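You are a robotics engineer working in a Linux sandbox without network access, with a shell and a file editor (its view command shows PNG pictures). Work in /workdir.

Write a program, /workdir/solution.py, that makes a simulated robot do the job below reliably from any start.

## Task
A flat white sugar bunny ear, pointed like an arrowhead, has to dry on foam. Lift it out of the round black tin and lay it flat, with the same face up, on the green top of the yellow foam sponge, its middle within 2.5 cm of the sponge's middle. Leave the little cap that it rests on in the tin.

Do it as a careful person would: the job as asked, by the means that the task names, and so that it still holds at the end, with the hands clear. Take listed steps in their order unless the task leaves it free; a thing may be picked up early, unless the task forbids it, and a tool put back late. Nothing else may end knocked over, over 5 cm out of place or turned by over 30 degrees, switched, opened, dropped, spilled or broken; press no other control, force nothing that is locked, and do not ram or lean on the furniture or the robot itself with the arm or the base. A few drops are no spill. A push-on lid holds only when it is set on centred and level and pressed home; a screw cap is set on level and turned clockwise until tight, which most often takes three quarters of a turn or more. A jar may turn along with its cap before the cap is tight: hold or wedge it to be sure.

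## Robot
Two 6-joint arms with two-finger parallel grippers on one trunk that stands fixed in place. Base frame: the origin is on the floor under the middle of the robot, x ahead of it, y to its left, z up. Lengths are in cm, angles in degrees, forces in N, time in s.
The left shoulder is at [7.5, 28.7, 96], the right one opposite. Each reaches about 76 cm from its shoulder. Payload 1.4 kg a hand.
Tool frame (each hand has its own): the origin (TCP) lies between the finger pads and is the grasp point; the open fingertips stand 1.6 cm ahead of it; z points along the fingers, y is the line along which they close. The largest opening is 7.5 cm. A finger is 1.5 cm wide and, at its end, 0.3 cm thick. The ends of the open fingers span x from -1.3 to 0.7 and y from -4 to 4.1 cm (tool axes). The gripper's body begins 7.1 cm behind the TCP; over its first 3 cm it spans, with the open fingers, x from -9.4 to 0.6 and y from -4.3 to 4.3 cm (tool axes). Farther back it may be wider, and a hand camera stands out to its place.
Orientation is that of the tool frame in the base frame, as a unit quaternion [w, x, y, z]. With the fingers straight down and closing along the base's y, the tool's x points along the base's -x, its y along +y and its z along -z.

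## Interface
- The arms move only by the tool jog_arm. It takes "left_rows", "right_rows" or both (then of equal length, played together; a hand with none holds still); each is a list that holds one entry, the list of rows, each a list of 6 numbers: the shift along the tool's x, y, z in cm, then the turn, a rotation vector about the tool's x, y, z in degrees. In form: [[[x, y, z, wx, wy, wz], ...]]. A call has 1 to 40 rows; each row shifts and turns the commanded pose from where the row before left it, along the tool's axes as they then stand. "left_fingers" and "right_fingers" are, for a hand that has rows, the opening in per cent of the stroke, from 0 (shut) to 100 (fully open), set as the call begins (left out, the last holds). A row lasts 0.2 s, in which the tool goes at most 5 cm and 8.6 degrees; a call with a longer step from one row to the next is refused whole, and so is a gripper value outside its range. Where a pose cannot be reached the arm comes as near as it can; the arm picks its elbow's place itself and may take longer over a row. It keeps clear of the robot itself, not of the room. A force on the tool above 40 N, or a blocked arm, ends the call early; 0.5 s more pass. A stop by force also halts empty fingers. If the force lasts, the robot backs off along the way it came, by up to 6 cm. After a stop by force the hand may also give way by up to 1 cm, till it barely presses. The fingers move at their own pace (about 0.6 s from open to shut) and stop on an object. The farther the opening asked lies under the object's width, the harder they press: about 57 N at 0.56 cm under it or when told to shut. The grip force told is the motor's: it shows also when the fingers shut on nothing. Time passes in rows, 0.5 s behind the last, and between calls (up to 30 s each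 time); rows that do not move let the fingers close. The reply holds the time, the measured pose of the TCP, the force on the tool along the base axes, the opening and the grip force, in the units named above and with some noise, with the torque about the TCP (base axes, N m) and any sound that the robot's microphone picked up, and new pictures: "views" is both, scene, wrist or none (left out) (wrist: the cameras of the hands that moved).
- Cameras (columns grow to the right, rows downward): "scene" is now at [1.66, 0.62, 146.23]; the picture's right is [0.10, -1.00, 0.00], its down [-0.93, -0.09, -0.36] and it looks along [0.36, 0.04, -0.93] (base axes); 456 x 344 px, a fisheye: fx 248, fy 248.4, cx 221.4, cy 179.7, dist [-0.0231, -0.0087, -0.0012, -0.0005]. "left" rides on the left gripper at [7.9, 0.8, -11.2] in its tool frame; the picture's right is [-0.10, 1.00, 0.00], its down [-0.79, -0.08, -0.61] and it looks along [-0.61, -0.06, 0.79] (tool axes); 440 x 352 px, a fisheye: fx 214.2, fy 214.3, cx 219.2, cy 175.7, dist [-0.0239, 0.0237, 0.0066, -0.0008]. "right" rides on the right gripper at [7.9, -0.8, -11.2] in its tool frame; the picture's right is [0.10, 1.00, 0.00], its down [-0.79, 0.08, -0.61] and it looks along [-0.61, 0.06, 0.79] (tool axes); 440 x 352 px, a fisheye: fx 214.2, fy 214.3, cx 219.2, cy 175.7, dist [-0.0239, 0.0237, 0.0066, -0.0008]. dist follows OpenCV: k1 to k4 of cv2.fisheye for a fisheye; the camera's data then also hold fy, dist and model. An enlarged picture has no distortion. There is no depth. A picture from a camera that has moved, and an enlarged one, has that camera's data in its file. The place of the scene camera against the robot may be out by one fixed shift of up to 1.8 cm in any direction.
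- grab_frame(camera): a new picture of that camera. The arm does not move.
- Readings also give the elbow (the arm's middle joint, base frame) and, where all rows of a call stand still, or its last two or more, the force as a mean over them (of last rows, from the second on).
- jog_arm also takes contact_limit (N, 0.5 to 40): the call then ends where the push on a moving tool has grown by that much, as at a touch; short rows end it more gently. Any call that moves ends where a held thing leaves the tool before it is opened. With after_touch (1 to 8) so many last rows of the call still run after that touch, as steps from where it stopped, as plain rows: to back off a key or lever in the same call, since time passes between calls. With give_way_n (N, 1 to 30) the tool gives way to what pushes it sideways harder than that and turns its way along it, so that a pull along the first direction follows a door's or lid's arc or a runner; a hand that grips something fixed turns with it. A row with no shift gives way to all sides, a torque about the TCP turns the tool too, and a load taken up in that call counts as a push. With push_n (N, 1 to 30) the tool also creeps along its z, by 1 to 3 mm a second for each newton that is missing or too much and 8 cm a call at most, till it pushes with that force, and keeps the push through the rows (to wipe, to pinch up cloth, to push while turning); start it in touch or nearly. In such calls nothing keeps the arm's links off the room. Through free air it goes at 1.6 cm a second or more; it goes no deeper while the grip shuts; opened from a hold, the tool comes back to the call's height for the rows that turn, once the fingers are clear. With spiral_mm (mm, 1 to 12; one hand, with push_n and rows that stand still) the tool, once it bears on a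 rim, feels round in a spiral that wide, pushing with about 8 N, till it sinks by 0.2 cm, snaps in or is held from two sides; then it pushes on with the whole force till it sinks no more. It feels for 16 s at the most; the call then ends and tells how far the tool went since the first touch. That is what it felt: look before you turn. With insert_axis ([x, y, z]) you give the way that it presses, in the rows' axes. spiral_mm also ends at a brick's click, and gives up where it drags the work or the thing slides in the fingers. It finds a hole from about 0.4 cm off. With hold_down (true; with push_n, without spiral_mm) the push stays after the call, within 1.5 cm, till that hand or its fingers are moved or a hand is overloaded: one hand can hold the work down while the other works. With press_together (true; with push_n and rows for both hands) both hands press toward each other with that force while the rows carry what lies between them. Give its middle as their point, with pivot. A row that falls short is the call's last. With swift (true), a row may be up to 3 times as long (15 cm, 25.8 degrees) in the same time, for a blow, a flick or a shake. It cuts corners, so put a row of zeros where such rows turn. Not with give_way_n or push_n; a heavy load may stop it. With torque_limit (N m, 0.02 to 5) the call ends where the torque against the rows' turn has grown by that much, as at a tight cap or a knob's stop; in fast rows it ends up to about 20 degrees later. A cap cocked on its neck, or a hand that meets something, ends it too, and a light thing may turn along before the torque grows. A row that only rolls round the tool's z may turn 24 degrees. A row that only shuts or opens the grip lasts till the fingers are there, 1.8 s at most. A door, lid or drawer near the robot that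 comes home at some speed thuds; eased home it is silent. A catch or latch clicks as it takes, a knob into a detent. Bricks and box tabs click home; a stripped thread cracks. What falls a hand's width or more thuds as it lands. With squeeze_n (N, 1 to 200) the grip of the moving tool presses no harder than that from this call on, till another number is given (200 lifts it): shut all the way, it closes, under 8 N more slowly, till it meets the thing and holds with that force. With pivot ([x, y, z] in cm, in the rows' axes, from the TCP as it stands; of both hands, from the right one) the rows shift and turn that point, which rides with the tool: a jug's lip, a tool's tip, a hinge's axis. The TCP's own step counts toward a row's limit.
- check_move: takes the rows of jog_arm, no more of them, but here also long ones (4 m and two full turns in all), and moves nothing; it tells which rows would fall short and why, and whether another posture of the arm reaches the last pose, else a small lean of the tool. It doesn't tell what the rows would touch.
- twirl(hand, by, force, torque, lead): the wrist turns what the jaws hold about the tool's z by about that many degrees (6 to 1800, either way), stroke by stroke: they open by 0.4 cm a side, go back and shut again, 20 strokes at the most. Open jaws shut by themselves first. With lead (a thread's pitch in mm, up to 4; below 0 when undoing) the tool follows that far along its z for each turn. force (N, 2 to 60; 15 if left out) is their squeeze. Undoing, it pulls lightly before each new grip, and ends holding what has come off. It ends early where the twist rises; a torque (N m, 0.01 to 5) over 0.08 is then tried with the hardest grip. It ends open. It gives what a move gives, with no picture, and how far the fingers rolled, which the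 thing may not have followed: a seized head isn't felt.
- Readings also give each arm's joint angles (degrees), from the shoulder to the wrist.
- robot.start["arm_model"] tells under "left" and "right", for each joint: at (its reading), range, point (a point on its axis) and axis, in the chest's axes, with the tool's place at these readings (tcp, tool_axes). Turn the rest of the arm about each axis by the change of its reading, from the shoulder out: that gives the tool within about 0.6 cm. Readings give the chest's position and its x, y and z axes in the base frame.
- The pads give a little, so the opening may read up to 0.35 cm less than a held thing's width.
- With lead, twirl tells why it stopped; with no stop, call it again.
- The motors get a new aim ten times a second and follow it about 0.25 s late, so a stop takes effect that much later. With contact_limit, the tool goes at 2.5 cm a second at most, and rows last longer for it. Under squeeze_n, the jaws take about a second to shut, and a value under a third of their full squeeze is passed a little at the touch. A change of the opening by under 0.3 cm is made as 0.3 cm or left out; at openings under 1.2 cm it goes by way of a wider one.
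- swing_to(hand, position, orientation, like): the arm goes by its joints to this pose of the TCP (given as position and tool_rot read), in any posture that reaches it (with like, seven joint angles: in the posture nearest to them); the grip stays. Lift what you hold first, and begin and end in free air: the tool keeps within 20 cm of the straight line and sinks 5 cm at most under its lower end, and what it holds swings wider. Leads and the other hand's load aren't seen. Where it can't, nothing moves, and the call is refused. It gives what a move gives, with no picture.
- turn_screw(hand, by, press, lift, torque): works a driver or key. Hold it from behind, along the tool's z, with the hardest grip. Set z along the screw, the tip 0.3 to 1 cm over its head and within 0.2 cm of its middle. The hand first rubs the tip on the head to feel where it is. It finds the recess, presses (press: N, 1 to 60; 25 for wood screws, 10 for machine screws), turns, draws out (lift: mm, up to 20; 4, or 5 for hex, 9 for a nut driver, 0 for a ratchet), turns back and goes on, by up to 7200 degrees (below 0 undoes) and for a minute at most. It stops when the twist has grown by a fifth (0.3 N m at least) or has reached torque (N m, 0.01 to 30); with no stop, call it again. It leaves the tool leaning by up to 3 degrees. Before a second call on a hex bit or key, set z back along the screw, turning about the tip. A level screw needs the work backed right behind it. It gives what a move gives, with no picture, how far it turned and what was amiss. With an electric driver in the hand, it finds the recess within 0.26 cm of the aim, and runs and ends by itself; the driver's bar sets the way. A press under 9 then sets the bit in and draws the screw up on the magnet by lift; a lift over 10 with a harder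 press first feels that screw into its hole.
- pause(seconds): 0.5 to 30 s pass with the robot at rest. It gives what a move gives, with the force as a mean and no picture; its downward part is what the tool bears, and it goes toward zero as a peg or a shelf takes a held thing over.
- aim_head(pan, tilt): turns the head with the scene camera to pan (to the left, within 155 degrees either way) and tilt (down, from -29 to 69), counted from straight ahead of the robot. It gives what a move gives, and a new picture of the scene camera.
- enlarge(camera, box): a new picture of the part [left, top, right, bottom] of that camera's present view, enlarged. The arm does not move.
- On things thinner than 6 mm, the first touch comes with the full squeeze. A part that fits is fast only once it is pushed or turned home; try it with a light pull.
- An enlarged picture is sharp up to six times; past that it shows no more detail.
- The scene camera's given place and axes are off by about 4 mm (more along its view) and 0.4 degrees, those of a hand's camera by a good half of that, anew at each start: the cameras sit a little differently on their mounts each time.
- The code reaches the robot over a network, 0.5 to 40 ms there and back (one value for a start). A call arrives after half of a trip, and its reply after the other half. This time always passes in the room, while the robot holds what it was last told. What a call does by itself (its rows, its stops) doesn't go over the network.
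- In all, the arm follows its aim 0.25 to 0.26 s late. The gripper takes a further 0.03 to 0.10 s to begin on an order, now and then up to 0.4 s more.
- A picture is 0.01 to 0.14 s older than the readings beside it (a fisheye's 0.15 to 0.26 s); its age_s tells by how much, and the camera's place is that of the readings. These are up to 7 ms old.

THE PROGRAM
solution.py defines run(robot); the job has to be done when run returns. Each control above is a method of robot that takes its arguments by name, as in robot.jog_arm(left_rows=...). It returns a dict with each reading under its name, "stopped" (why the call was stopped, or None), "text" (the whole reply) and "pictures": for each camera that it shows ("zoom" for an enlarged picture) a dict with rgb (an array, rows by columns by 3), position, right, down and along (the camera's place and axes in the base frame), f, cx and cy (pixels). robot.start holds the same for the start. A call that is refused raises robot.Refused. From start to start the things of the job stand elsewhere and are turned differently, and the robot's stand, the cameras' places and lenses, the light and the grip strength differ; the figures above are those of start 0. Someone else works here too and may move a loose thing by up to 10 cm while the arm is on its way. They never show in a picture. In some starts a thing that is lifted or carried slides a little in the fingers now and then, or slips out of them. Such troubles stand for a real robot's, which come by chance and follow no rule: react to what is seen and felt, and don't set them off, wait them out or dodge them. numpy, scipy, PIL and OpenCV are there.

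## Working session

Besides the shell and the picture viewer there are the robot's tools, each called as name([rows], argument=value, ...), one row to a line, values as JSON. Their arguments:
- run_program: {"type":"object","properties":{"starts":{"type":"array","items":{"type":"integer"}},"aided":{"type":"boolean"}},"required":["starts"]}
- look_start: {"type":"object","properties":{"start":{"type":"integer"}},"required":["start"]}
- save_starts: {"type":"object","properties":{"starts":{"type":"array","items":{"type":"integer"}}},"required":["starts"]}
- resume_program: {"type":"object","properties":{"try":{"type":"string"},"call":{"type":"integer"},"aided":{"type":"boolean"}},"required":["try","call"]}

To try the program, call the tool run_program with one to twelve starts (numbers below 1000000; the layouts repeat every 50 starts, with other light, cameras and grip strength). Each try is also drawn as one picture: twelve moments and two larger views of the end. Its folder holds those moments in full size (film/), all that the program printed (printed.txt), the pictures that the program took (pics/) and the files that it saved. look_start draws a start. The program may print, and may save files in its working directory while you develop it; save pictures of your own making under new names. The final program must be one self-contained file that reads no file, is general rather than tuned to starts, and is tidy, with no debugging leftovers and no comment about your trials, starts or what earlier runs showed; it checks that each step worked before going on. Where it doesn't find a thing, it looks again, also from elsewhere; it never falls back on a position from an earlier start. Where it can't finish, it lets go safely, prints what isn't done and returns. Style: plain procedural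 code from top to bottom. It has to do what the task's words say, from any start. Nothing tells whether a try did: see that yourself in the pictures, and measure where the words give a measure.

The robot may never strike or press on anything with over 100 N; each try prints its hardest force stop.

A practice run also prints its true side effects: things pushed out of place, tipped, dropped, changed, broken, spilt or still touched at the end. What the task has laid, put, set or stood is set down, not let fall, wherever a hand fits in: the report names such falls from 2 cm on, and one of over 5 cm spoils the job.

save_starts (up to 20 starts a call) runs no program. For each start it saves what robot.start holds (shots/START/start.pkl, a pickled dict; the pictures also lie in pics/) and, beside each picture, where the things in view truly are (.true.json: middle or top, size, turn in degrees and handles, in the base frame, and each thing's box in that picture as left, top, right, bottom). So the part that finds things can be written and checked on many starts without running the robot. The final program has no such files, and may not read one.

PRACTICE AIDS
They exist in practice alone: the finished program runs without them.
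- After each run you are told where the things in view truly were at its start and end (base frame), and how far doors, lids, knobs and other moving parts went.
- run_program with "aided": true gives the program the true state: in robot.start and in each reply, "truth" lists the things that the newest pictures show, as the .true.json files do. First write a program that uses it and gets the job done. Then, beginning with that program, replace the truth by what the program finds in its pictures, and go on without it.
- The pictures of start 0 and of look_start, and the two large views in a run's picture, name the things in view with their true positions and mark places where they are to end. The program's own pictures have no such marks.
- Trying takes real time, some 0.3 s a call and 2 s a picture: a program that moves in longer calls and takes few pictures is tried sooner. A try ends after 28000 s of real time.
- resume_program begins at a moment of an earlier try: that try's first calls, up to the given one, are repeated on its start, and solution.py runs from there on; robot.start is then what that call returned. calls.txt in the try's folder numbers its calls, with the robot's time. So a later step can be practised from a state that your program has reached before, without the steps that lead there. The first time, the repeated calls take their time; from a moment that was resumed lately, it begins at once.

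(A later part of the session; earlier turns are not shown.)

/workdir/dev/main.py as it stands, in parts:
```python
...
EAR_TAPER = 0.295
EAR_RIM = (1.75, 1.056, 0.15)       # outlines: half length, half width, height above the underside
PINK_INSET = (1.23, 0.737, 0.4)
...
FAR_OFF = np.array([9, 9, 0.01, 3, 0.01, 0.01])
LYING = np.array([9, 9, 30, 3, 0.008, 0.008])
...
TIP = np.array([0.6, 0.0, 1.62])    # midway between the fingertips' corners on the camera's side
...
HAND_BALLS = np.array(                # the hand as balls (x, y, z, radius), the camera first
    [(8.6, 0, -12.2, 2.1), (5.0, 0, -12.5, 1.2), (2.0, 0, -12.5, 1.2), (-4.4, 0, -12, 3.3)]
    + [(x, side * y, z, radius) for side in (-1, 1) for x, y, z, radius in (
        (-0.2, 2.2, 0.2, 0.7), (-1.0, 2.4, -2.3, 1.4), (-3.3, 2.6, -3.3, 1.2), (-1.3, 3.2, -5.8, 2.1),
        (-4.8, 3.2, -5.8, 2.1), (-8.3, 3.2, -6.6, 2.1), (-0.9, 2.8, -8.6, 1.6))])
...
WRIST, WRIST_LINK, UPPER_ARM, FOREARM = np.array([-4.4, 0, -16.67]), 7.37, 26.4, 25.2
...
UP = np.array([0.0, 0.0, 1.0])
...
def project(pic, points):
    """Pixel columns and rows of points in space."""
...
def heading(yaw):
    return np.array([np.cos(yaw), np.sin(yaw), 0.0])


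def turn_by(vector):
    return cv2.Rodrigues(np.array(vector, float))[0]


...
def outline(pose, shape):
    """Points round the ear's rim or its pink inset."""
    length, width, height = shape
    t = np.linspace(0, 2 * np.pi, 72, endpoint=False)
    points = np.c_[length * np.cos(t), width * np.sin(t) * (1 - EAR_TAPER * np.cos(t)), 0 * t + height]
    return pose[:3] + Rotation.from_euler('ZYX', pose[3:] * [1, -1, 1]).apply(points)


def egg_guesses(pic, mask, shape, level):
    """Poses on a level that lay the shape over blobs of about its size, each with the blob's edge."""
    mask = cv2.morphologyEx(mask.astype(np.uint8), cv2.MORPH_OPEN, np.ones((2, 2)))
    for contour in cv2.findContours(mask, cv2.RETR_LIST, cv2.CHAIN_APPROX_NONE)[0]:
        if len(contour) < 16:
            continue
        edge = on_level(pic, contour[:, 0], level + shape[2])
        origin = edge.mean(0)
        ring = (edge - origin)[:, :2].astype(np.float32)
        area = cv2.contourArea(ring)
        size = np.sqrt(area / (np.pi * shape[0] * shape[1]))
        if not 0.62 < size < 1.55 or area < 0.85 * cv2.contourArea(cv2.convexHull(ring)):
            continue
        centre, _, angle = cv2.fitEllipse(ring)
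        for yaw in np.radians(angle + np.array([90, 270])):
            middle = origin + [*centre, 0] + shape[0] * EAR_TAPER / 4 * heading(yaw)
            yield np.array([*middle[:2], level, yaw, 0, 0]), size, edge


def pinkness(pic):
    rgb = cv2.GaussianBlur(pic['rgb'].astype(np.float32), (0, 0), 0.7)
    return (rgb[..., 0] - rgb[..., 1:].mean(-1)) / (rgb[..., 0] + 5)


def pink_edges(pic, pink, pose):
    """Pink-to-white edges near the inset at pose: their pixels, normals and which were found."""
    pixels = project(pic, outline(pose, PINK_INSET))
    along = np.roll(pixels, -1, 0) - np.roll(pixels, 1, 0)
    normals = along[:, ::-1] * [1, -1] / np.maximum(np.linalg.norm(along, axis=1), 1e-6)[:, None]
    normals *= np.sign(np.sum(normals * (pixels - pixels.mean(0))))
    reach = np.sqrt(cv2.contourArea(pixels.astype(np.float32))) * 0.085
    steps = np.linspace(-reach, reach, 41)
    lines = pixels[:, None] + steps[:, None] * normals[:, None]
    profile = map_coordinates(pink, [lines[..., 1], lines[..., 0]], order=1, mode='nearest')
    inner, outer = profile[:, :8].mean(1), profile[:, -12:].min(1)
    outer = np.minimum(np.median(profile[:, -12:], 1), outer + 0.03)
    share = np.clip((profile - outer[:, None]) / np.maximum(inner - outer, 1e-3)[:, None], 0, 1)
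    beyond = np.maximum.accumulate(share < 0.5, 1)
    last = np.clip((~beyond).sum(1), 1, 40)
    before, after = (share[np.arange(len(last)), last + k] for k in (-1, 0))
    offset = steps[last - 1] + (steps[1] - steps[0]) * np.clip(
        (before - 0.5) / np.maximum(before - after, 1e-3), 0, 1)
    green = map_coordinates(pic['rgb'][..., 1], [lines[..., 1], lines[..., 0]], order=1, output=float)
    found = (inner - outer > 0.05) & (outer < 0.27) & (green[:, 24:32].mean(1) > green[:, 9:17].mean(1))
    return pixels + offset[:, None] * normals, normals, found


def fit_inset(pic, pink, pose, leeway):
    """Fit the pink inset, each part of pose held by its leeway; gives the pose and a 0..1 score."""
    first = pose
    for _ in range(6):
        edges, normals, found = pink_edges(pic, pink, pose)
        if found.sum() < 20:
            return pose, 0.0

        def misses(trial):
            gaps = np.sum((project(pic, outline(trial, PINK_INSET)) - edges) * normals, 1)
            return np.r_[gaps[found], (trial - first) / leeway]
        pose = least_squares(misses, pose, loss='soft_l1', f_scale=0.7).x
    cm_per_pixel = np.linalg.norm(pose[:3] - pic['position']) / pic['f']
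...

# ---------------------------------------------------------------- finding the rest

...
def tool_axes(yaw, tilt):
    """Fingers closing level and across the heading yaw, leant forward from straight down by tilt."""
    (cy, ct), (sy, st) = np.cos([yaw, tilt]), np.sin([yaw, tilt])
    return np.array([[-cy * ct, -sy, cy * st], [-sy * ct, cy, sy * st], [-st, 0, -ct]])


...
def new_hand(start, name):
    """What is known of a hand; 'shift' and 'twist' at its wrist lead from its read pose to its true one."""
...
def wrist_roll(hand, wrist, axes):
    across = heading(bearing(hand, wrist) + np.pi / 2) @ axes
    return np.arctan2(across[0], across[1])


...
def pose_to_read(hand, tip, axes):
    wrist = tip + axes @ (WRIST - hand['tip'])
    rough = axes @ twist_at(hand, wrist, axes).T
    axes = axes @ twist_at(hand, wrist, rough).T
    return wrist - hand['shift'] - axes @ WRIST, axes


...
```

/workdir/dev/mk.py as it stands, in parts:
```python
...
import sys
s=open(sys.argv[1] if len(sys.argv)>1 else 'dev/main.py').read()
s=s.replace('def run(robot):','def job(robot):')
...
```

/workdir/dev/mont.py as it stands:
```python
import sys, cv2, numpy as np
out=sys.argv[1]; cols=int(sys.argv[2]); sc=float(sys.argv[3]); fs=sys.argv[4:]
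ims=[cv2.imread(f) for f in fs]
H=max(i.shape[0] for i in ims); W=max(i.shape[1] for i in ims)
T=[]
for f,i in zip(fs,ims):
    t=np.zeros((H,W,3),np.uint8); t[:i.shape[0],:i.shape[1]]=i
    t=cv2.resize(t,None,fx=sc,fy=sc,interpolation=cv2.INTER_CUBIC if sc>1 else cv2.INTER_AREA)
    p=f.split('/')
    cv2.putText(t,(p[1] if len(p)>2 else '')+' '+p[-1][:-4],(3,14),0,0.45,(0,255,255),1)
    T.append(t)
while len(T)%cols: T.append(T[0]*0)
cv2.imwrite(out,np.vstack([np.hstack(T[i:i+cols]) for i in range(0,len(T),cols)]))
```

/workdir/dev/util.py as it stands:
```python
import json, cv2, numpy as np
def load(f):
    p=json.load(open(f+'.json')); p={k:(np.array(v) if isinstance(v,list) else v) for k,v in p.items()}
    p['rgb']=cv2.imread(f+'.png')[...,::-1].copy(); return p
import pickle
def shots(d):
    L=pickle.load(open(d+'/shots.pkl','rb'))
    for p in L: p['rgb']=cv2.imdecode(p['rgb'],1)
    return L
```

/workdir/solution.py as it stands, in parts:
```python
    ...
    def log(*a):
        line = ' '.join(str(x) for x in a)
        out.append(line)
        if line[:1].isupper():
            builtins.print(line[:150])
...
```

run_program(starts=[13,14,15,16,17,18,19,20,21,22,23,26], aided=true)

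```text
start 13: the program ran to its end; ended at 61 s after 53 calls; force stops 0; side effects: none; picture: runs/017_start13/film.png
truly, at the start (base frame, cm): sugar bunny ear middle [51.0, -12.5, 77.7], turned 0.0 degrees; sponge middle [53.7, 3.6, 77.6]; cake tin middle [51.0, -12.5, 79.7], turned -90.0 degrees
truly, at the end (base frame, cm): sugar bunny ear middle [53.8, 3.6, 79.4], turned -54.0 degrees; sponge middle [53.6, 3.6, 77.6]
truly, parts that move: golden syrup bottle flip lid turns from 0 (shut) to 150 (open) degrees: -0 at the start, -0 to -0 on the way, -0 at the end
The ear lies on the sponge. 0.2730029423809877 [ 51.22 -12.01  77.5 ]

start 14: the program ran to its end; ended at 59 s after 51 calls; force stops 0; side effects: none; picture: runs/017_start14/film.png
truly, at the start (base frame, cm): sugar bunny ear middle [51.0, -7.6, 77.7], turned 0.0 degrees; sponge middle [52.4, 20.0, 77.6]; cake tin middle [51.0, -7.6, 79.7], turned -90.0 degrees; ramekin middle [67.5, -5.1, 78.3], turned -90.0 degrees
truly, at the end (base frame, cm): sugar bunny ear middle [52.3, 19.9, 79.4], turned -39.0 degrees; sponge middle [52.2, 19.8, 77.6]
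truly, parts that move: golden syrup bottle flip lid turns from 0 (shut) to 150 (open) degrees: -0 at the start, -0 to -0 on the way, -0 at the end
The ear lies on the sponge. 0.3372785447145925 [50.78 -5.84 77.5 ]

start 15: the program ran to its end; ended at 57 s after 48 calls; force stops 0; side effects: none; picture: runs/017_start15/film.png
truly, at the start (base frame, cm): sugar bunny ear middle [51.0, -23.6, 77.7], turned 0.0 degrees; sponge middle [55.3, 2.7, 77.6]; cake tin middle [51.0, -23.6, 79.7], turned -90.0 degrees
truly, at the end (base frame, cm): sugar bunny ear middle [55.0, 2.7, 79.4], turned -51.0 degrees; sponge middle [55.2, 2.7, 77.6]; cake tin middle [51.0, -23.6, 79.7], turned -90.0 degrees; lid middle [50.5, -23.6, 76.9], turned -91.0 degrees
truly, parts that move: golden syrup bottle flip lid turns from 0 (shut) to 150 (open) degrees: -0 at the start, -0 to -0 on the way, -0 at the end
The ear lies on the sponge. 0.12148856789210079 [ 51.02 -24.32  77.5 ]

start 16: the program ran to its end; ended at 54 s after 48 calls; force stops 0; side effects: none; picture: runs/017_start16/film.png
truly, at the start (base frame, cm): sugar bunny ear middle [46.0, -15.7, 77.7], turned 0.0 degrees; sponge middle [38.4, 2.1, 77.6]; cake tin middle [46.0, -15.7, 79.7], turned -90.0 degrees; lid middle [46.0, -15.7, 76.9], turned -90.0 degrees
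truly, at the end (base frame, cm): sugar bunny ear middle [38.3, 2.0, 79.4], turned -43.0 degrees; sponge middle [38.1, 2.1, 77.6]; cake tin middle [46.0, -15.7, 79.7], turned -90.0 degrees; lid middle [45.7, -15.7, 76.9], turned -91.0 degrees
truly, parts that move: golden syrup bottle flip lid turns from 0 (shut) to 150 (open) degrees: -0 at the start, -0 to -0 on the way, -0 at the end
The ear lies on the sponge. 0.2606250275201296 [ 45.5  -15.11  77.5 ]

start 17: the program ran to its end; ended at 60 s after 54 calls; force stops 0; side effects: none; picture: runs/017_start17/film.png
truly, at the start (base frame, cm): sugar bunny ear middle [45.2, -7.0, 77.7], turned 0.0 degrees; sponge middle [50.4, 27.9, 77.6]; cake tin middle [45.2, -7.0, 79.7], turned -90.0 degrees; lid middle [45.2, -7.0, 76.9], turned -90.0 degrees; tub lid middle [65.7, 16.5, 76.4], turned -90.0 degrees; ramekin middle [61.7, -4.5, 78.3], turned -90.0 degrees
truly, at the end (base frame, cm): sugar bunny ear middle [50.1, 27.9, 79.4], turned 89.0 degrees; sponge middle [50.3, 28.0, 77.6]
truly, parts that move: golden syrup bottle flip lid turns from 0 (shut) to 150 (open) degrees: -0 at the start, -0 to -0 on the way, -0 at the end
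The ear lies on the sponge. 0.11083304040943072 [44.49 -6.12 77.5 ]

start 18: the program ran to its end; ended at 56 s after 48 calls; force stops 0; side effects: none; picture: runs/017_start18/film.png
truly, at the start (base frame, cm): sugar bunny ear middle [49.1, -12.0, 77.7], turned 0.0 degrees; sponge middle [43.0, 18.8, 77.6]; cake tin middle [49.1, -12.0, 79.7], turned -90.0 degrees; lid middle [49.1, -12.0, 76.9], turned -90.0 degrees
truly, at the end (base frame, cm): sugar bunny ear middle [43.1, 19.0, 79.4], turned -28.0 degrees; sponge middle [43.0, 18.8, 77.6]
truly, parts that move: golden syrup bottle flip lid turns from 0 (shut) to 150 (open) degrees: -0 at the start, -0 to -0 on the way, -0 at the end
The ear lies on the sponge. 0.35912010709456416 [ 50.39 -12.21  77.5 ]

start 19: the program ran to its end; ended at 56 s after 47 calls; force stops 0; side effects: none; picture: runs/017_start19/film.png
truly, at the start (base frame, cm): sugar bunny ear middle [51.0, -14.6, 77.7], turned 0.0 degrees; sponge middle [47.9, 21.7, 77.6]; cake tin middle [51.0, -14.6, 79.7], turned -90.0 degrees; lid middle [51.0, -14.6, 76.9], turned -90.0 degrees
truly, at the end (base frame, cm): sugar bunny ear middle [48.0, 21.7, 79.4], turned -39.0 degrees; sponge middle [47.9, 21.7, 77.6]
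truly, parts that move: golden syrup bottle flip lid turns from 0 (shut) to 150 (open) degrees: -0 at the start, -0 to -0 on the way, -0 at the end
The ear lies on the sponge. 0.2647402120713713 [ 51.39 -14.27  77.5 ]

start 20: the program ran to its end; ended at 48 s after 40 calls; force stops 0; side effects: ear tipped; ear was dropped, not set down; picture: runs/017_start20/film.png
truly, at the start (base frame, cm): sponge middle [54.7, 14.7, 77.6]; cake tin middle [56.0, -17.3, 79.7], turned -90.0 degrees
truly, at the end (base frame, cm): sugar bunny ear middle [70.8, 9.2, 76.2], turned 11.0 degrees; sponge middle [54.7, 14.7, 77.6]
truly, parts that move: golden syrup bottle flip lid turns from 0 (shut) to 150 (open) degrees: -0 at the start, -0 to -0 on the way, -0 at the end
The right hand stopped early: stopped in row 15 (right hand): the held thing left the tool; the commanded pose is now the measured one
Not done.

start 21: the program ran to its end; ended at 56 s after 48 calls; force stops 0; side effects: none; picture: runs/017_start21/film.png
truly, at the start (base frame, cm): sugar bunny ear middle [48.2, -17.0, 77.7], turned 0.0 degrees; sponge middle [48.5, 9.7, 77.6]; cake tin middle [48.2, -17.0, 79.7], turned -90.0 degrees; lid middle [48.2, -17.0, 76.9], turned -90.0 degrees; ramekin middle [64.7, -14.5, 78.3], turned -90.0 degrees; tub lid middle [68.7, 6.5, 76.4], turned -90.0 degrees
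truly, at the end (base frame, cm): sugar bunny ear middle [48.4, 9.8, 79.4], turned -44.0 degrees; sponge middle [48.3, 9.7, 77.6]; cake tin middle [48.2, -17.0, 79.7], turned -90.0 degrees; lid middle [48.0, -17.0, 76.9], turned -91.0 degrees
truly, parts that move: golden syrup bottle flip lid turns from 0 (shut) to 150 (open) degrees: -0 at the start, -0 to -0 on the way, -0 at the end
The ear lies on the sponge. 0.20202002333938496 [ 47.68 -16.62  77.5 ]

start 22: the program ran to its end; ended at 57 s after 49 calls; force stops 0; side effects: none; picture: runs/017_start22/film.png
truly, at the start (base frame, cm): sugar bunny ear middle [51.0, -14.1, 77.7], turned 0.0 degrees; sponge middle [48.9, 14.8, 77.6]; cake tin middle [51.0, -14.1, 79.7], turned -90.0 degrees; lid middle [51.0, -14.1, 76.9], turned -90.0 degrees
truly, at the end (base frame, cm): sugar bunny ear middle [48.9, 14.9, 79.4], turned -34.0 degrees; sponge middle [48.7, 14.8, 77.6]
truly, parts that move: golden syrup bottle flip lid turns from 0 (shut) to 150 (open) degrees: -0 at the start, -0 to -0 on the way, -0 at the end
The ear lies on the sponge. 0.3770525361005628 [ 49.91 -13.09  77.5 ]

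start 23: the program ran to its end; ended at 56 s after 49 calls; force stops 0; side effects: none; picture: runs/017_start23/film.png
truly, at the start (base frame, cm): sugar bunny ear middle [51.0, -4.1, 77.7], turned 0.0 degrees; sponge middle [58.4, 12.4, 77.6]; cake tin middle [51.0, -4.1, 79.7], turned -90.0 degrees; lid middle [51.0, -4.1, 76.9], turned -90.0 degrees; tub lid middle [71.5, 19.4, 76.4], turned -90.0 degrees
truly, at the end (base frame, cm): sugar bunny ear middle [58.3, 12.3, 79.4], turned 64.0 degrees; sponge middle [58.2, 12.5, 77.6]
truly, parts that move: golden syrup bottle flip lid turns from 0 (shut) to 150 (open) degrees: -0 at the start, -0 to -0 on the way, -0 at the end
The ear lies on the sponge. 0.43388363189244505 [50.  -5.2 77.5]

start 26: the program ran to its end; ended at 39 s after 38 calls; force stops 0; side effects: none; picture: runs/017_start26/film.png
truly, at the start (base frame, cm): sugar bunny ear middle [56.0, -8.8, 77.7], turned 0.0 degrees; sponge middle [60.7, 9.9, 77.6]; cake tin middle [56.0, -8.8, 79.7], turned -90.0 degrees
truly, at the end (base frame, cm): sponge middle [60.7, 9.9, 77.6]
truly, parts that move: golden syrup bottle flip lid turns from 0 (shut) to 150 (open) degrees: -0 at the start, -0 to -0 on the way, -0 at the end
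Not done.
```

```bash
cd /workdir; cut -c1-170 runs/017_start26/log.txt | tail -22; cut -c1-250 runs/017_start20/log.txt | tail -16
```

```text
      tin score 0.54 0.19
      cap area 0.7 r 0.95 [55.22 -8.18 77.5 ]
   scene tin [55.88 -8.96 83.5 ] sponge [60.55  9.58 79.2 ] ear [56.11 -8.92 77.5   6.29 -0.    0.  ] True
      located left 83 [-0.25 -0.01  0.1 ] [-0.72 -1.86 -0.27] tip [26.76 46.42 99.99]
      located right 92 [-1.59 -0.46  0.27] [-1.56 -5.9  -0.53] tip [ 27.49 -47.41 100.35]
   plan [60.55  9.58 79.2 ] [  inf 14.84]
      tips right 0 68 [ 0.58 -0.02  1.53]
      located right 51 [-1.52 -0.07  0.8 ] [-0.69 -6.51 -1.36] tip [ 52.64 -10.69  90.12]
   approach 89.0 [56.99 -8.55 78.26  6.3   0.    0.  ]
   grasp right 12.62 [66.  27.5]
      located right 46 [-1.92 -0.    0.11] [-0.66 -5.13 -1.53] tip [ 52.51 -10.43  87.68]
   approach 88.0 [56.19 -8.78 77.33  6.28  0.    0.  ]
   approach 83.5 [56.15 -8.77 77.24  6.28  0.    0.  ]
   approach 80.5 [56.23 -8.68 77.26  6.28  0.    0.  ]
      see [56.44 -8.58 77.27  6.27  0.    0.01] w 4.59 tip-ear [-0.46 -0.5   1.11] roll 0.0
      see [56.51 -8.49 77.28  6.28  0.    0.01] w 4.59 tip-ear [-0.29 -0.41  0.4 ] roll 0.2
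      see [56.54 -8.38 77.26  6.28  0.    0.01] w 4.59 tip-ear [-0.23 -0.47  0.07] roll 0.0
      see [57.27 -6.55 76.38  2.79  0.    0.17] w 4.59 tip-ear [-0.82 -2.24  0.27] roll -0.0
      tin score 0.54 0.21
      cap area 0.7 r 0.97 [55.04 -8.12 77.5 ]
   scene tin [55.88 -8.96 83.5 ] sponge [60.57  9.53 79.2 ] ear [55.99 -8.98 77.5   6.29 -0.    0.  ] True
Not done.
   approach 83.5 [ 56.61 -16.95  77.64   6.28   0.    -0.  ]
   approach 80.5 [ 56.6  -17.    77.6    6.27   0.     0.  ]
      see [ 56.6  -16.95  77.59   6.27   0.     0.01] w 4.8 tip-ear [ 0.07 -0.57  0.76] roll -0.3
      see [ 56.56 -16.91  77.58   6.27   0.     0.01] w 4.8 tip-ear [-0.1  -0.59 -0.25] roll 0.6
      see [ 56.6  -16.94  77.6    6.26   0.01   0.01] w 4.8 tip-ear [ 0.03 -0.41 -0.88] roll 0.1
      see [ 56.57 -16.94  77.6    6.26   0.01   0.01] w 3.41 tip-ear [-0.02 -0.27 -1.01] roll 0.1
   lifted 3.41
   risen 3.38 [ 55.38 -17.46  86.06]
   lay 3.06 [55.22 15.28 79.2 ] [42.61 41.  ]
The right hand stopped early: stopped in row 15 (right hand): the held thing left the tool; the commanded pose is now the measured one
       ['t: 40.8', "right joints allow a turn about the tool's z of: [130.0, -110.0]", 'heard: thud', 'stopped in row 15 (right hand): the held thing left the tool; the commanded pose is now the measured one'] [39.7, 52.3, 0.0, 56.3, 29.4, 83.9, -8.6
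      tin score 0.55 0.2
      cap area 8.6 r 1.8 [ 56.09 -16.88  77.5 ]
      rim [70.07  9.33 77.5   6.44  0.    0.  ] 0.061
   scene tin [ 56.24 -17.    83.5 ] sponge [55.23 15.24 79.2 ] ear [71.48  9.54 76.    6.44  0.    0.  ] False
Not done.
```

View /workdir/runs/017_start20/film.png

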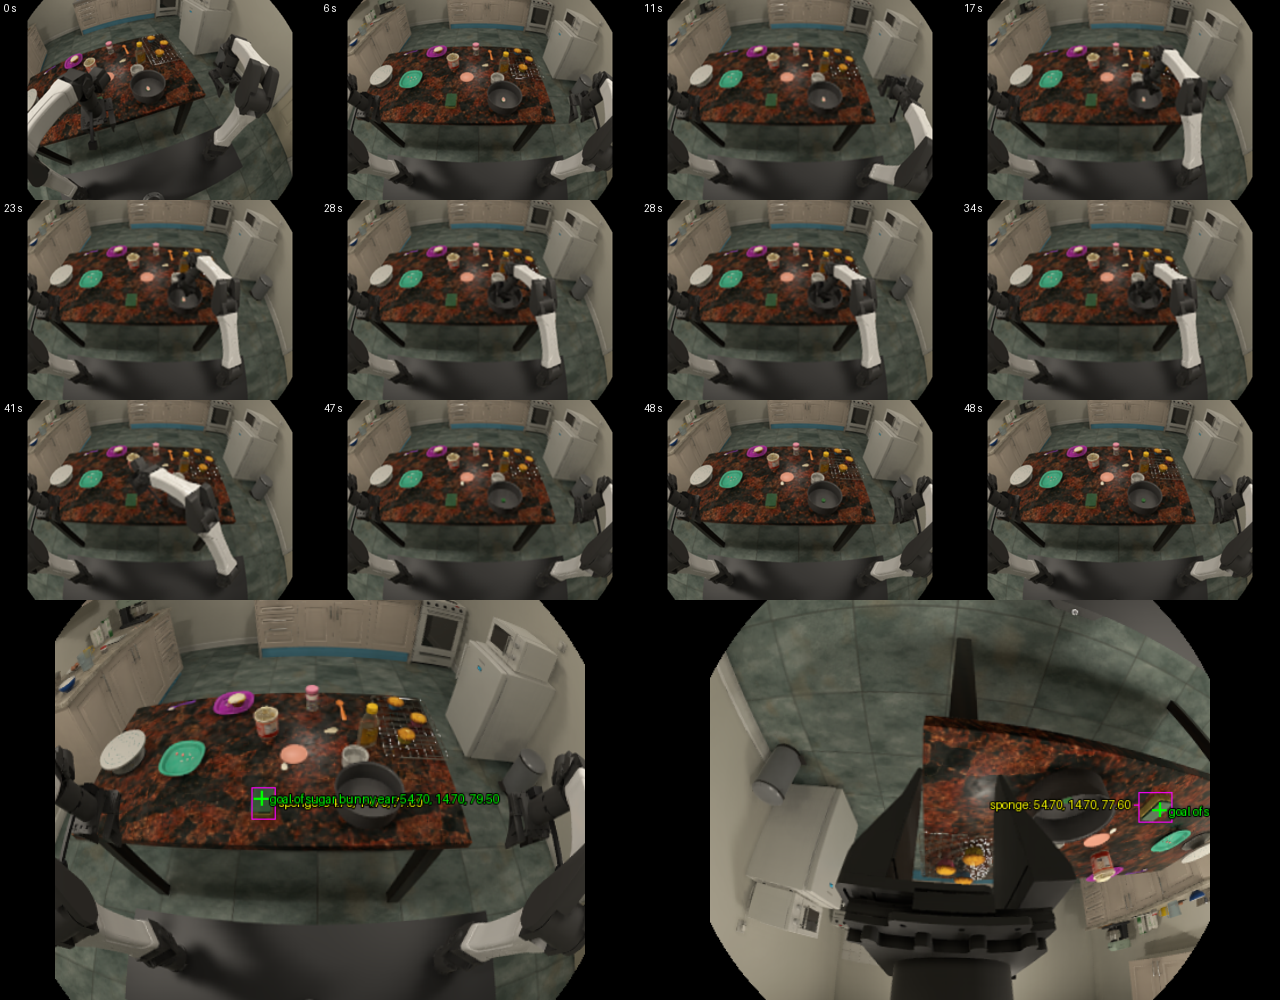

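```bash
cd /workdir; python dev/mont.py dev/a.png 4 0.6 $(ls runs/017_start26/pics/*zoom.png | tail -11 | head -8)
```

```text
(no output)
```

View /workdir/dev/a.png

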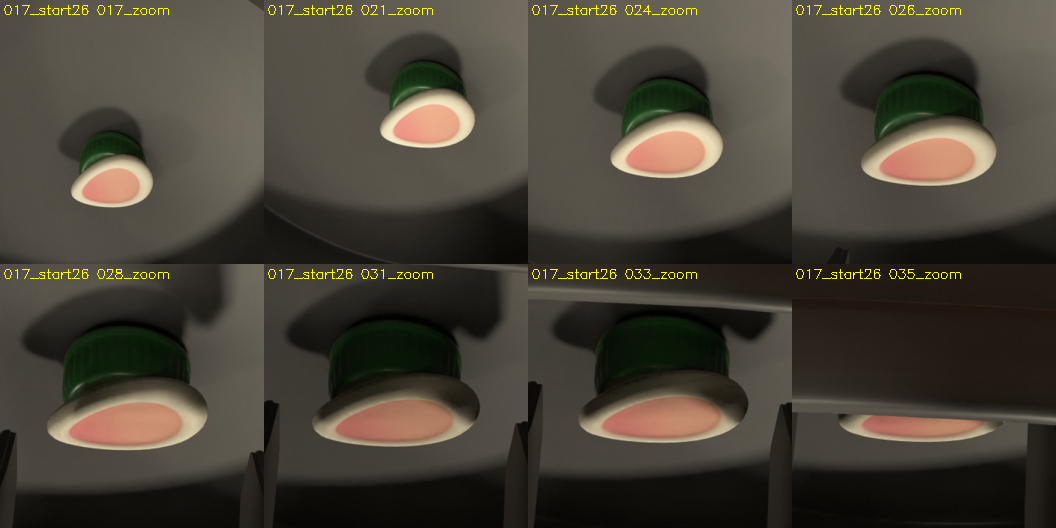

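```bash
cd /workdir; cp dev/main.py dev/main_v2.py; python - <<'E'
s=open('dev/main.py').read()
a=s.index('def pinkness('); b=s.index('# ---------------------------------------------------------------- finding the rest')
s=s[:a]+'''def pinkness(pic):
    rgb = cv2.GaussianBlur(pic['rgb'].astype(np.float32), (0, 0), 0.7)
    return (rgb[..., 0] - rgb[..., 1:].mean(-1)) / (rgb[..., 0] + 5)


def whiteness(pic):
    return np.log(cv2.GaussianBlur(pic['rgb'][..., 2].astype(np.float32), (0, 0), 0.7) + 15)


def read_off(image, pixels):
    return map_coordinates(image, [pixels[..., 1], pixels[..., 0]], order=1, mode='nearest', output=float)


def inset_edges(pic, pink, lines):
    """Where each line across the inset's outline turns from pink to white, and whether it does."""
    profile = read_off(pink, lines)
    inner = profile[:, :8].mean(1)
    outer = np.minimum(np.median(profile[:, -12:], 1), profile[:, -12:].min(1) + 0.03)
    step = np.argmax(profile < ((inner + outer) / 2)[:, None], 1) - 0.5
    green = read_off(pic['rgb'][..., 1], lines)
    return step, (inner - outer > 0.05) & (outer < 0.27) & (green[:, 24:32].mean(1) > green[:, 9:17].mean(1))


def rim_edges(pic, white, lines):
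    """Where each line across the ear's rim darkens most sharply, and whether that is an edge."""
    profile = read_off(white, lines)
    fall = profile[:, :-8] - profile[:, 8:]
    return fall.argmax(1) + 4, fall.max(1) > 0.3


def fit_outline(pic, image, shape, pose, leeway):
    """Fit the rim or the inset, each part of pose held by its leeway; gives the pose and a 0..1 score."""
    first = pose
    for _ in range(6):
        pixels = project(pic, outline(pose, shape))
        along = np.roll(pixels, -1, 0) - np.roll(pixels, 1, 0)
        normals = along[:, ::-1] * [1, -1] / np.maximum(np.linalg.norm(along, axis=1), 1e-6)[:, None]
        normals *= np.sign(np.sum(normals * (pixels - pixels.mean(0))))
        stride = normals * np.sqrt(cv2.contourArea(pixels.astype(np.float32))) * 0.0043
        lines = pixels[:, None] + np.arange(-20, 21)[:, None] * stride[:, None]
        steps, found = (rim_edges if shape is EAR_RIM else inset_edges)(pic, image, lines)
        edges = pixels + (steps[:, None] - 20) * stride
        if found.sum() < 20:
            return pose, 0.0

        def misses(trial):
            gaps = np.sum((project(pic, outline(trial, shape)) - edges) * normals, 1)
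            return np.r_[gaps[found], (trial - first) / leeway]
        pose = least_squares(misses, pose, loss='soft_l1', f_scale=0.7, xtol=1e-5).x
    cm_per_pixel = np.linalg.norm(pose[:3] - pic['position']) / pic['f']
    near = max(0.7, (0.04 if shape is EAR_RIM else 0.025) / cm_per_pixel)
    return pose, np.sum(np.abs(misses(pose)[:-6]) < near) / len(found)


def fit_best(pic, image, shape, masks, level, leeway, least_score):
    """The best fit of a shape over the blobs of the masks, or None."""
    best, best_score = None, least_score
    for mask in masks:
        for pose, size in egg_guesses(pic, mask, shape, level):
            if leeway is not FAR_OFF:
                pose[:3] = pic['position'] + (pose[:3] - pic['position']) / size
            pose, score = fit_outline(pic, image, shape, pose, leeway)
            if score > best_score:
                best, best_score = pose, score
        if best_score > 0.85:
            break
    LAST[0] = best_score  # DBG
    return best
LAST = [0]  # DBG


def ear_by_inset(pic, level, leeway):
    """The pose of an ear that lies pink face up near a level, or None."""
    pink, lit = pinkness(pic), pic['rgb'][..., 1:].min(-1) > 20
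    masks = ((pink > least) & lit for least in (0.2, 0.15, 0.25, 0.11, 0.3, 0.08))
    return fit_best(pic, pink, PINK_INSET, masks, level, leeway, 0.6)


def ear_by_rim(pic, level, leeway):
    """The pose of the ear from its white shape alone, for where no pink shows, or None."""
    white = whiteness(pic)
    masks = (white > np.log(least) for least in (120, 90, 160, 65, 210, 50))
    return fit_best(pic, white, EAR_RIM, masks, level, leeway, 0.45)


'''+s[b:]
s=s.replace("yield np.array([*middle[:2], level, yaw, 0, 0]), size, edge","yield np.array([*middle[:2], level, yaw, 0, 0]), size")
s=s.replace("blobs of about its size, each with the blob's edge.","blobs of about its size, each with the blob's size.")
open('dev/main.py','w').write(s)
E
cat > dev/t_rim.py <<'E'
import sys, pickle, time, glob; sys.path.insert(0,'dev')
import main
from main import *
from util import shots
D=[]
for d in sorted(glob.glob('runs/017_*')):
    for i,p in enumerate(shots(d)):
        if p['point'][2]>100: continue
        t=time.time(); a=ear_by_inset(p,p['point'][2],LYING); sa=LAST[0]; t1=time.time()
        b=ear_by_rim(p,p['point'][2],LYING); sb=LAST[0]; t2=time.time()
        r=''
        if a is not None and b is not None:
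            dd=b-a; dd[3]=(dd[3]+np.pi)%(2*np.pi)-np.pi
            h=heading(np.arctan2(*(a[:3]-p['position'])[1::-1]))
            r=np.array([dd[:3]@h,dd[:3]@np.cross(UP,h),dd[2],dd[3]]); D.append(r)
        print(d[9:],i,'h%.1f'%(p['tip'][0][2]-p['point'][2]),'inset %.2f'%(sa*(a is not None)),'rim %.2f'%(sb*(b is not None)),r,'t %.2f %.2f'%(t1-t,t2-t1))
D=np.array(D); print(np.median(D,0),np.percentile(np.abs(D-np.median(D,0)),90,0))
E
python dev/t_rim.py > dev/o.txt; head -45 dev/o.txt; tail -1 dev/o.txt; grep -c 'rim 0.00' dev/o.txt; grep -c 'inset 0.00' dev/o.txt; wc -l dev/o.txt
```

```text
start13 2 h11.9 inset 1.00 rim 0.82 [ 0.   -0.01  0.03 -0.01] t 0.10 0.10
start13 3 h10.1 inset 1.00 rim 0.82 [ 0.11 -0.01 -0.14  0.  ] t 0.08 0.10
start13 4 h6.5 inset 1.00 rim 0.86 [ 0.15 -0.01 -0.15  0.01] t 0.09 0.10
start13 5 h3.6 inset 1.00 rim 0.92 [ 0.13 -0.01 -0.09  0.01] t 0.09 0.09
start13 6 h1.2 inset 1.00 rim 0.90 [ 0.25 -0.02 -0.15 -0.01] t 0.09 0.19
start13 7 h0.2 inset 1.00 rim 0.71 [ 0.19 -0.02 -0.07  0.03] t 0.09 0.12
start13 8 h0.2 inset 1.00 rim 0.69 [ 0.22 -0.02 -0.1   0.02] t 0.08 0.17
start13 9 h0.2 inset 1.00 rim 0.68 [ 0.2  -0.02 -0.08  0.02] t 0.08 0.17
start13 10 h-0.6 inset 1.00 rim 0.00  t 0.07 0.01
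start13 11 h-0.7 inset 0.97 rim 0.60 [-4.22 -0.21  3.46  1.44] t 0.08 0.28
start13 12 h-0.1 inset 0.79 rim 0.00  t 0.28 0.01
start13 13 h-0.0 inset 0.99 rim 0.64 [ 0.07 -0.    0.14 -0.12] t 0.10 0.16
start14 2 h12.3 inset 1.00 rim 0.86 [ 0.19 -0.01 -0.25  0.  ] t 0.07 0.18
start14 3 h11.1 inset 1.00 rim 0.88 [ 0.23 -0.01 -0.3   0.01] t 0.07 0.09
start14 4 h7.0 inset 1.00 rim 0.88 [ 0.25 -0.01 -0.27  0.01] t 0.07 0.09
start14 5 h3.9 inset 1.00 rim 0.92 [ 0.2  -0.01 -0.15  0.01] t 0.07 0.09
start14 6 h1.1 inset 1.00 rim 0.85 [ 0.22 -0.02 -0.1   0.02] t 0.08 0.19
start14 7 h0.4 inset 1.00 rim 0.75 [ 0.39  0.   -0.2   0.1 ] t 0.08 0.18
start14 8 h-0.3 inset 1.00 rim 0.60 [-0.21  0.06  0.34 -0.2 ] t 0.07 0.14
start14 9 h-0.5 inset 1.00 rim 0.00  t 0.08 0.16
start14 10 h-0.7 inset 1.00 rim 0.60 [-3.45 -0.17  2.83  0.88] t 0.10 0.23
start14 11 h-0.1 inset 0.00 rim 0.00  t 0.11 0.01
start14 12 h0.0 inset 0.85 rim 0.00  t 0.20 0.00
start15 2 h11.8 inset 1.00 rim 1.00 [ 0.12 -0.01 -0.15  0.  ] t 0.07 0.07
start15 3 h10.5 inset 1.00 rim 0.96 [ 0.15 -0.01 -0.18  0.  ] t 0.07 0.07
start15 4 h6.8 inset 1.00 rim 0.94 [ 0.17 -0.01 -0.17  0.01] t 0.09 0.08
start15 5 h3.8 inset 1.00 rim 0.93 [ 0.18 -0.02 -0.13  0.  ] t 0.07 0.09
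start15 6 h0.9 inset 1.00 rim 0.00  t 0.07 0.00
start15 7 h-0.1 inset 1.00 rim 0.50 [ 0.49 -0.01 -0.29  0.07] t 0.08 0.05
start15 8 h-0.7 inset 1.00 rim 0.00  t 0.09 0.01
start15 9 h-0.9 inset 1.00 rim 0.62 [-3.5  -0.08  2.98  1.02] t 0.08 0.17
start15 10 h0.0 inset 0.85 rim 0.00  t 0.28 0.01
start15 11 h0.1 inset 0.90 rim 0.00  t 0.38 0.01
start16 2 h11.8 inset 1.00 rim 0.90 [ 0.12 -0.01 -0.17 -0.  ] t 0.07 0.06
start16 3 h10.8 inset 1.00 rim 0.90 [ 0.13 -0.01 -0.19  0.  ] t 0.07 0.07
start16 4 h6.7 inset 1.00 rim 0.90 [ 0.2  -0.01 -0.23  0.01] t 0.08 0.08
start16 5 h3.6 inset 1.00 rim 0.89 [ 0.22 -0.01 -0.21  0.03] t 0.07 0.11
start16 6 h0.9 inset 1.00 rim 0.00  t 0.07 0.01
start16 7 h-0.2 inset 1.00 rim 0.00  t 0.07 0.00
start16 8 h-0.6 inset 1.00 rim 0.00  t 0.08 0.00
start16 9 h-0.7 inset 0.97 rim 0.56 [-3.99 -0.03  3.75 -1.57] t 0.08 0.25
start16 10 h0.0 inset 0.82 rim 0.00  t 0.28 0.00
start16 11 h0.0 inset 1.00 rim 0.00  t 0.31 0.01
start17 2 h11.6 inset 1.00 rim 0.99 [0.04 0.01 0.01 0.  ] t 0.06 0.05
start17 3 h11.0 inset 1.00 rim 0.99 [ 0.04  0.01 -0.   -0.  ] t 0.06 0.07
[ 0.13 -0.01 -0.08  0.01] [3.2  0.14 2.37 0.97]
23
4
122 dev/o.txt
```

```bash
cd /workdir; sed -i 's/EAR_RIM = (1.75, 1.056, 0.15) /EAR_RIM = (1.735, 1.045, 0.17)/' dev/main.py; cat > dev/t_rim2.py <<'E'
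import sys, pickle, time, glob; sys.path.insert(0,'dev')
import main
from main import *
from util import shots
D=[];E=[]
NEAR=np.array([9,9,float(sys.argv[1]),0.005,0.002,0.002])
for d in sorted(glob.glob('runs/017_*')):
    prev=None
    for i,p in enumerate(shots(d)):
        h=p['tip'][0][2]-p['point'][2]
        if p['point'][2]>79 or p['width']<4: continue
        a=ear_by_inset(p,p['point'][2],LYING)
        if a is None: continue
        if h>2.5:
            b=ear_by_rim(p,p['point'][2],LYING); prev=b if b is not None else prev; blind=prev; sb=LAST[0]
        else:
            b,sb=fit_outline(p,whiteness(p),EAR_RIM,prev,NEAR)
            prev=b if sb>0.4 else prev
        if b is None: print(d,i,'none'); continue
        hd=heading(np.arctan2(*(a[:3]-p['position'])[1::-1]))
        f=lambda dd: np.array([dd[:3]@hd,dd[:3]@np.cross(UP,hd),dd[2],(dd[3]+np.pi)%(2*np.pi)-np.pi])
        if h<2.5: D.append(f(b-a)); E.append(f(blind-a))
        if h<5 and len(sys.argv)>2: print(d[9:],i,'h%.1f'%h,'rim %.2f'%sb,f(b-a),f(blind-a))
for X in (D,E):
    X=np.array(X); print(np.median(X,0),np.percentile(np.abs(X-np.median(X,0)),90,0))
E
python dev/t_rim2.py 0.02 v | tail -42; python dev/t_rim2.py 0.1; python dev/t_rim2.py 0.005
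```

```text
start15 8 h-0.7 rim 0.42 [ 0.25  0.   -0.11  0.07] [ 0.14 -0.02 -0.11  0.02]
start16 5 h3.6 rim 0.88 [ 0.12 -0.01 -0.1   0.02] [ 0.12 -0.01 -0.1   0.02]
start16 6 h0.9 rim 0.57 [ 0.08 -0.02 -0.03  0.03] [ 0.07 -0.05 -0.08  0.03]
start16 7 h-0.2 rim 0.46 [ 0.09 -0.03 -0.02  0.04] [ 0.03 -0.04 -0.08  0.03]
start16 8 h-0.6 rim 0.47 [ 0.14 -0.02 -0.05  0.05] [ 0.03 -0.04 -0.12  0.03]
start17 5 h3.5 rim 1.00 [-0.05  0.01  0.1   0.01] [-0.05  0.01  0.1   0.01]
start17 6 h1.0 rim 1.00 [-0.08  0.01  0.1   0.01] [-0.23  0.15  0.1   0.  ]
start17 7 h0.8 rim 1.00 [-0.07  0.01  0.1   0.01] [-0.26  0.21  0.09  0.01]
start17 8 h0.5 rim 1.00 [-0.05  0.01  0.08  0.  ] [-0.23  0.2   0.07  0.  ]
start17 9 h-0.1 rim 0.92 [-0.06  0.01  0.09  0.  ] [-0.2   0.15  0.07  0.  ]
start17 10 h-0.3 rim 0.92 [-0.08  0.01  0.11  0.  ] [-0.23  0.17  0.13  0.  ]
start17 11 h-0.5 rim 0.93 [-0.07  0.01  0.09  0.  ] [-0.19  0.14  0.1   0.  ]
start18 5 h3.6 rim 0.90 [ 0.11 -0.02 -0.07  0.01] [ 0.11 -0.02 -0.07  0.01]
start18 6 h0.8 rim 0.65 [ 0.16 -0.01 -0.06  0.03] [ 0.02 -0.04 -0.07  0.02]
start18 7 h0.0 rim 0.62 [ 0.18 -0.   -0.06  0.06] [-0.   -0.03 -0.04  0.01]
start18 8 h-1.0 rim 0.57 [ 0.25 -0.01 -0.09  0.08] [-0.04 -0.06 -0.05  0.02]
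start19 5 h3.7 rim 0.99 [ 0.07 -0.01 -0.03  0.01] [ 0.07 -0.01 -0.03  0.01]
start19 6 h1.0 rim 0.83 [ 0.04 -0.02  0.03  0.01] [-0.02 -0.02 -0.02  0.01]
start19 7 h-0.4 rim 0.64 [ 0.17 -0.01 -0.04  0.06] [ 0.03 -0.02 -0.04  0.02]
start20 5 h3.7 rim 0.90 [ 0.13 -0.02 -0.08  0.01] [ 0.13 -0.02 -0.08  0.01]
start20 6 h0.7 rim 0.62 [ 0.18 -0.01 -0.07  0.05] [ 0.08 -0.01 -0.07  0.01]
start20 7 h-0.3 rim 0.57 [ 0.26 -0.   -0.1   0.07] [ 0.04 -0.05 -0.07  0.01]
start20 8 h-0.9 rim 0.54 [ 0.32 -0.   -0.13  0.09] [ 0.08 -0.01 -0.09  0.03]
start21 5 h3.5 rim 0.93 [ 0.11 -0.01 -0.08  0.01] [ 0.11 -0.01 -0.08  0.01]
start21 6 h1.1 rim 0.89 [ 0.09 -0.02 -0.03  0.01] [ 0.08  0.02 -0.04  0.01]
start21 7 h-0.2 rim 0.65 [ 0.15 -0.02 -0.05  0.03] [ 0.05  0.01 -0.07  0.02]
start21 8 h-0.8 rim 0.62 [ 0.22 -0.   -0.1   0.04] [ 0.04  0.01 -0.11  0.02]
start22 5 h3.7 rim 0.78 [ 0.15 -0.02 -0.13  0.01] [ 0.15 -0.02 -0.13  0.01]
start22 6 h0.9 rim 0.60 [ 0.21 -0.02 -0.11  0.05] [ 0.16  0.01 -0.11  0.02]
start22 7 h-0.2 rim 0.49 [ 0.28  0.   -0.13  0.09] [ 0.11 -0.   -0.11  0.03]
start22 8 h-0.6 rim 0.54 [ 0.35 -0.   -0.15  0.1 ] [ 0.16  0.01 -0.12  0.03]
start23 5 h3.4 rim 1.00 [-0.07  0.    0.12  0.  ] [-0.07  0.    0.12  0.  ]
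start23 6 h0.9 rim 0.85 [-0.11  0.02  0.13 -0.  ] [-0.1  -0.1   0.02  0.  ]
start23 7 h-0.0 rim 0.82 [-0.19  0.03  0.18 -0.01] [-0.05 -0.26 -0.04 -0.  ]
start23 8 h-0.6 rim 0.82 [-0.24  0.04  0.21 -0.02] [-0.   -0.22  0.03 -0.01]
start26 5 h3.8 rim 0.86 [-0.12 -0.    0.15  0.04] [-0.12 -0.    0.15  0.04]
start26 6 h1.1 rim 0.76 [-0.15 -0.01  0.16  0.06] [-0.3   0.16  0.15  0.05]
start26 7 h0.4 rim 0.67 [-0.12  0.02  0.13  0.06] [-0.4   0.2   0.14  0.05]
start26 8 h0.1 rim 0.61 [-0.11  0.04  0.13  0.06] [-0.51  0.19  0.15  0.05]
start26 9 h-0.6 rim 0.43 [-1.96  0.1   0.98 -2.74] [-2.43  0.23  1.01 -2.76]
[ 0.07 -0.01 -0.01  0.03] [0.24 0.03 0.15 0.05]
[ 0.02 -0.   -0.06  0.02] [0.28 0.21 0.19 0.03]
[ 0.04 -0.    0.02  0.03] [0.31 0.03 0.19 0.05]
[ 0.02 -0.   -0.06  0.02] [0.28 0.21 0.19 0.03]
[ 0.16 -0.01 -0.06  0.04] [0.27 0.02 0.19 0.05]
[ 0.02 -0.   -0.06  0.02] [0.28 0.21 0.19 0.03]
```

```bash
cd /workdir; cat > dev/t_meet.py <<'E'
import sys, pickle; sys.path.insert(0,'dev')
from main import *
start=pickle.load(open('shots/0/start.pkl','rb'))
L,R=[new_hand(start,n) for n in ('left','right')]
def post(hand,tip,axes):
    position, axes = pose_to_read(hand, tip, axes)
    wrist = position + axes @ WRIST - hand['pivot']
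    out = heading(np.arctan2(wrist[1], wrist[0]))
    lean = np.arctan2(axes[:, 2] @ out, -axes[2, 2])
    ahead = wrist @ out - hand['shoulder_out'] - WRIST_LINK * np.sin(lean)
    above = wrist[2] + WRIST_LINK * np.cos(lean)
    span = np.hypot(ahead, above)
    forearm = np.arctan2(above, ahead) - np.arccos(min(1, (span ** 2 + FOREARM ** 2 - UPPER_ARM ** 2) / (2 * span * FOREARM)))
    side=np.degrees(np.arcsin(axes[:,2]@np.cross(UP,out)))
    balls = tip + (HAND_BALLS[:, :3] - TIP) @ axes.T
    low=min((balls[:,2]-HAND_BALLS[:,3]).min(), above+hand['pivot'][2]-5)
    return np.array([span, np.degrees(forearm-lean), side, np.degrees(wrist_roll(hand,wrist+hand['pivot'],axes)), np.degrees(lean), low])
def cost(p):
    return max(p[0]-47, (p[1]+15)/3, (abs(p[2])-55)/3, (abs(p[3])-95)/3, 85-p[5], (p[4]-100)/3)
rng=np.random.default_rng(0)
res=[]
for k in range(30000):
    az,el,ro=rng.uniform(50,130),rng.uniform(-40,40),rng.uniform(-180,180)
    F=Rotation.from_euler('ZYZ',[az,90-el,ro],degrees=True).as_matrix()
    for sg in (1,-1):
        c=-9
        for M in ([40,0,92],[52,0,92]):
            M=np.array(M,float)
            c=max(c,cost(post(L,M,F@tool_axes(0,np.radians(28)))))
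            if c>3: break
            for tg in (10,35):
                G=F@turn_by([0,0,sg*np.pi/2])@np.diag([1,-1,-1])@tool_axes(0,np.radians(tg))
                c=max(c,cost(post(R,M,G)))
        res.append((c,az,el,ro,sg))
res.sort()
for c,az,el,ro,sg in res[:10]:
    F=Rotation.from_euler('ZYZ',[az,90-el,ro],degrees=True).as_matrix(); M=np.array([46,0,92.])
    print(np.round([c,az,el,ro,sg],1),post(L,M,F@tool_axes(0,np.radians(28))).round(0),[post(R,M,F@turn_by([0,0,sg*np.pi/2])@np.diag([1,-1,-1])@tool_axes(0,np.radians(tg))).round(0) for tg in (10,35)])
E
python dev/t_meet.py
```

```text
[  2.   75.4   2.  -10.2  -1. ] [ 43. -35. -60. -91.  11.  86.] [array([  30., -162.,   48.,   84.,   96.,   86.]), array([  24., -178.,   14.,   85.,   98.,   84.])]
[  2.3  73.9   3.3 -15.6  -1. ] [ 43. -37. -59. -87.  13.  86.] [array([  29., -167.,   47.,   81.,   99.,   85.]), array([  25., -185.,   13.,   82.,  102.,   83.])]
[  2.5  78.6  -0.4 -12.2  -1. ] [ 41. -49. -61. -98.  19.  85.] [array([  30., -156.,   52.,   80.,   93.,   87.]), array([  25., -175.,   20.,   82.,   97.,   85.])]
[  2.5  74.    3.2 -17.1  -1. ] [ 42. -39. -59. -87.  15.  86.] [array([  29., -167.,   47.,   80.,   99.,   85.]), array([  25., -186.,   13.,   81.,  103.,   82.])]
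[ 2.6 76.8 -0.7 -7.7 -1. ] [ 42. -38. -62. -94.  11.  85.] [array([  30., -155.,   50.,   83.,   91.,   87.]), array([  24., -171.,   17.,   84.,   94.,   86.])]
[ 2.6 78.5 -0.9 -2.3 -1. ] [ 43. -35. -62. -98.   9.  86.] [array([  30., -152.,   52.,   87.,   89.,   87.]), array([  24., -165.,   19.,   88.,   91.,   87.])]
[ 2.6 79.2  4.  -3.7 -1. ] [ 42. -35. -57. -99.  11.  87.] [array([  31., -164.,   53.,   93.,   97.,   85.]), array([  25., -174.,   20.,   91.,   96.,   85.])]
[  2.6  75.9   0.1 -25.   -1. ] [ 40. -59. -61. -92.  27.  85.] [array([  30., -162.,   50.,   70.,   97.,   86.]), array([  26., -187.,   18.,   74.,  105.,   82.])]
[ 2.7 78.5  5.5  1.3 -1. ] [ 44. -26. -56. -98.   5.  87.] [array([  31., -166.,   52.,   99.,   98.,   84.]), array([  25., -172.,   19.,   95.,   94.,   85.])]
[  2.7  76.2   2.6 -19.4  -1. ] [ 41. -49. -59. -91.  21.  86.] [array([  30., -166.,   50.,   78.,   99.,   86.]), array([  25., -186.,   17.,   79.,  104.,   82.])]
```

```bash
cd /workdir; sed -i 's/(p\[4\]-100)\/3)/(p[4]-100)\/3, (-140-p[1])\/3)/; s/rng.uniform(50,130),rng.uniform(-40,40)/rng.uniform(60,130),rng.uniform(-50,30)/; s/range(30000)/range(60000)/' dev/t_meet.py; python dev/t_meet.py
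```

```text
[ 3.  71.  -2.4  8.5 -1. ] [ 49.   6. -63. -80. -17.  85.] [array([  28., -150.,   43.,   94.,   85.,   86.]), array([  23., -153.,    8.,   95.,   83.,   87.])]
[ 3.  71.  -2.4  8.5  1. ] [ 49.   6. -63. -80. -17.  85.] [array([  25., -157.,   59.,  -83.,   88.,   87.]), array([  42.,  123.,   87.,   13., -176.,   79.])]
[  3.   97.6   8.9 -88.7  -1. ] [  26. -141.  -33.  -81.   80.   88.] [array([  41., -214.,   70.,   69.,  159.,   78.]), array([  45., -224.,   45.,   76.,  169.,   71.])]
[  3.   97.6   8.9 -88.7   1. ] [  26. -141.  -33.  -81.   80.   88.] [array([  36., -142.,   82.,  173.,   82.,   81.]), array([ 41., -43.,  63., 107.,  14.,  85.])]
[ 3.  76.4 12.4 16.7 -1. ] [  48.   -1.  -51. -100.   -8.   88.] [array([  32., -177.,   48.,  119.,  104.,   81.]), array([  24., -170.,   18.,  111.,   91.,   84.])]
[ 3.  76.4 12.4 16.7  1. ] [  48.   -1.  -51. -100.   -8.   88.] [array([  30., -202.,   62.,  -45.,  124.,   79.]), array([  47.,  117.,   69.,   24., -163.,   74.])]
[ 3.  76.  14.1 16.5 -1. ] [  48.   -0.  -49. -100.   -8.   88.] [array([  32., -180.,   47.,  121.,  106.,   80.]), array([  25., -173.,   17.,  112.,   92.,   83.])]
[ 3.  76.  14.1 16.5  1. ] [  48.   -0.  -49. -100.   -8.   88.] [array([  31., -205.,   61.,  -44.,  126.,   79.]), array([  47.,  118.,   68.,   21., -165.,   74.])]
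[ 3.  76.7 -2.3  0.1 -1. ] [ 44. -27. -64. -94.   3.  85.] [array([  30., -148.,   50.,   87.,   86.,   87.]), array([  24., -161.,   16.,   88.,   88.,   87.])]
[ 3.  76.7 -2.3  0.1  1. ] [ 44. -27. -64. -94.   3.  85.] [array([  27., -150.,   67.,  -95.,   84.,   87.]), array([ 49.,  54.,  83., 106., -75.,  87.])]
```

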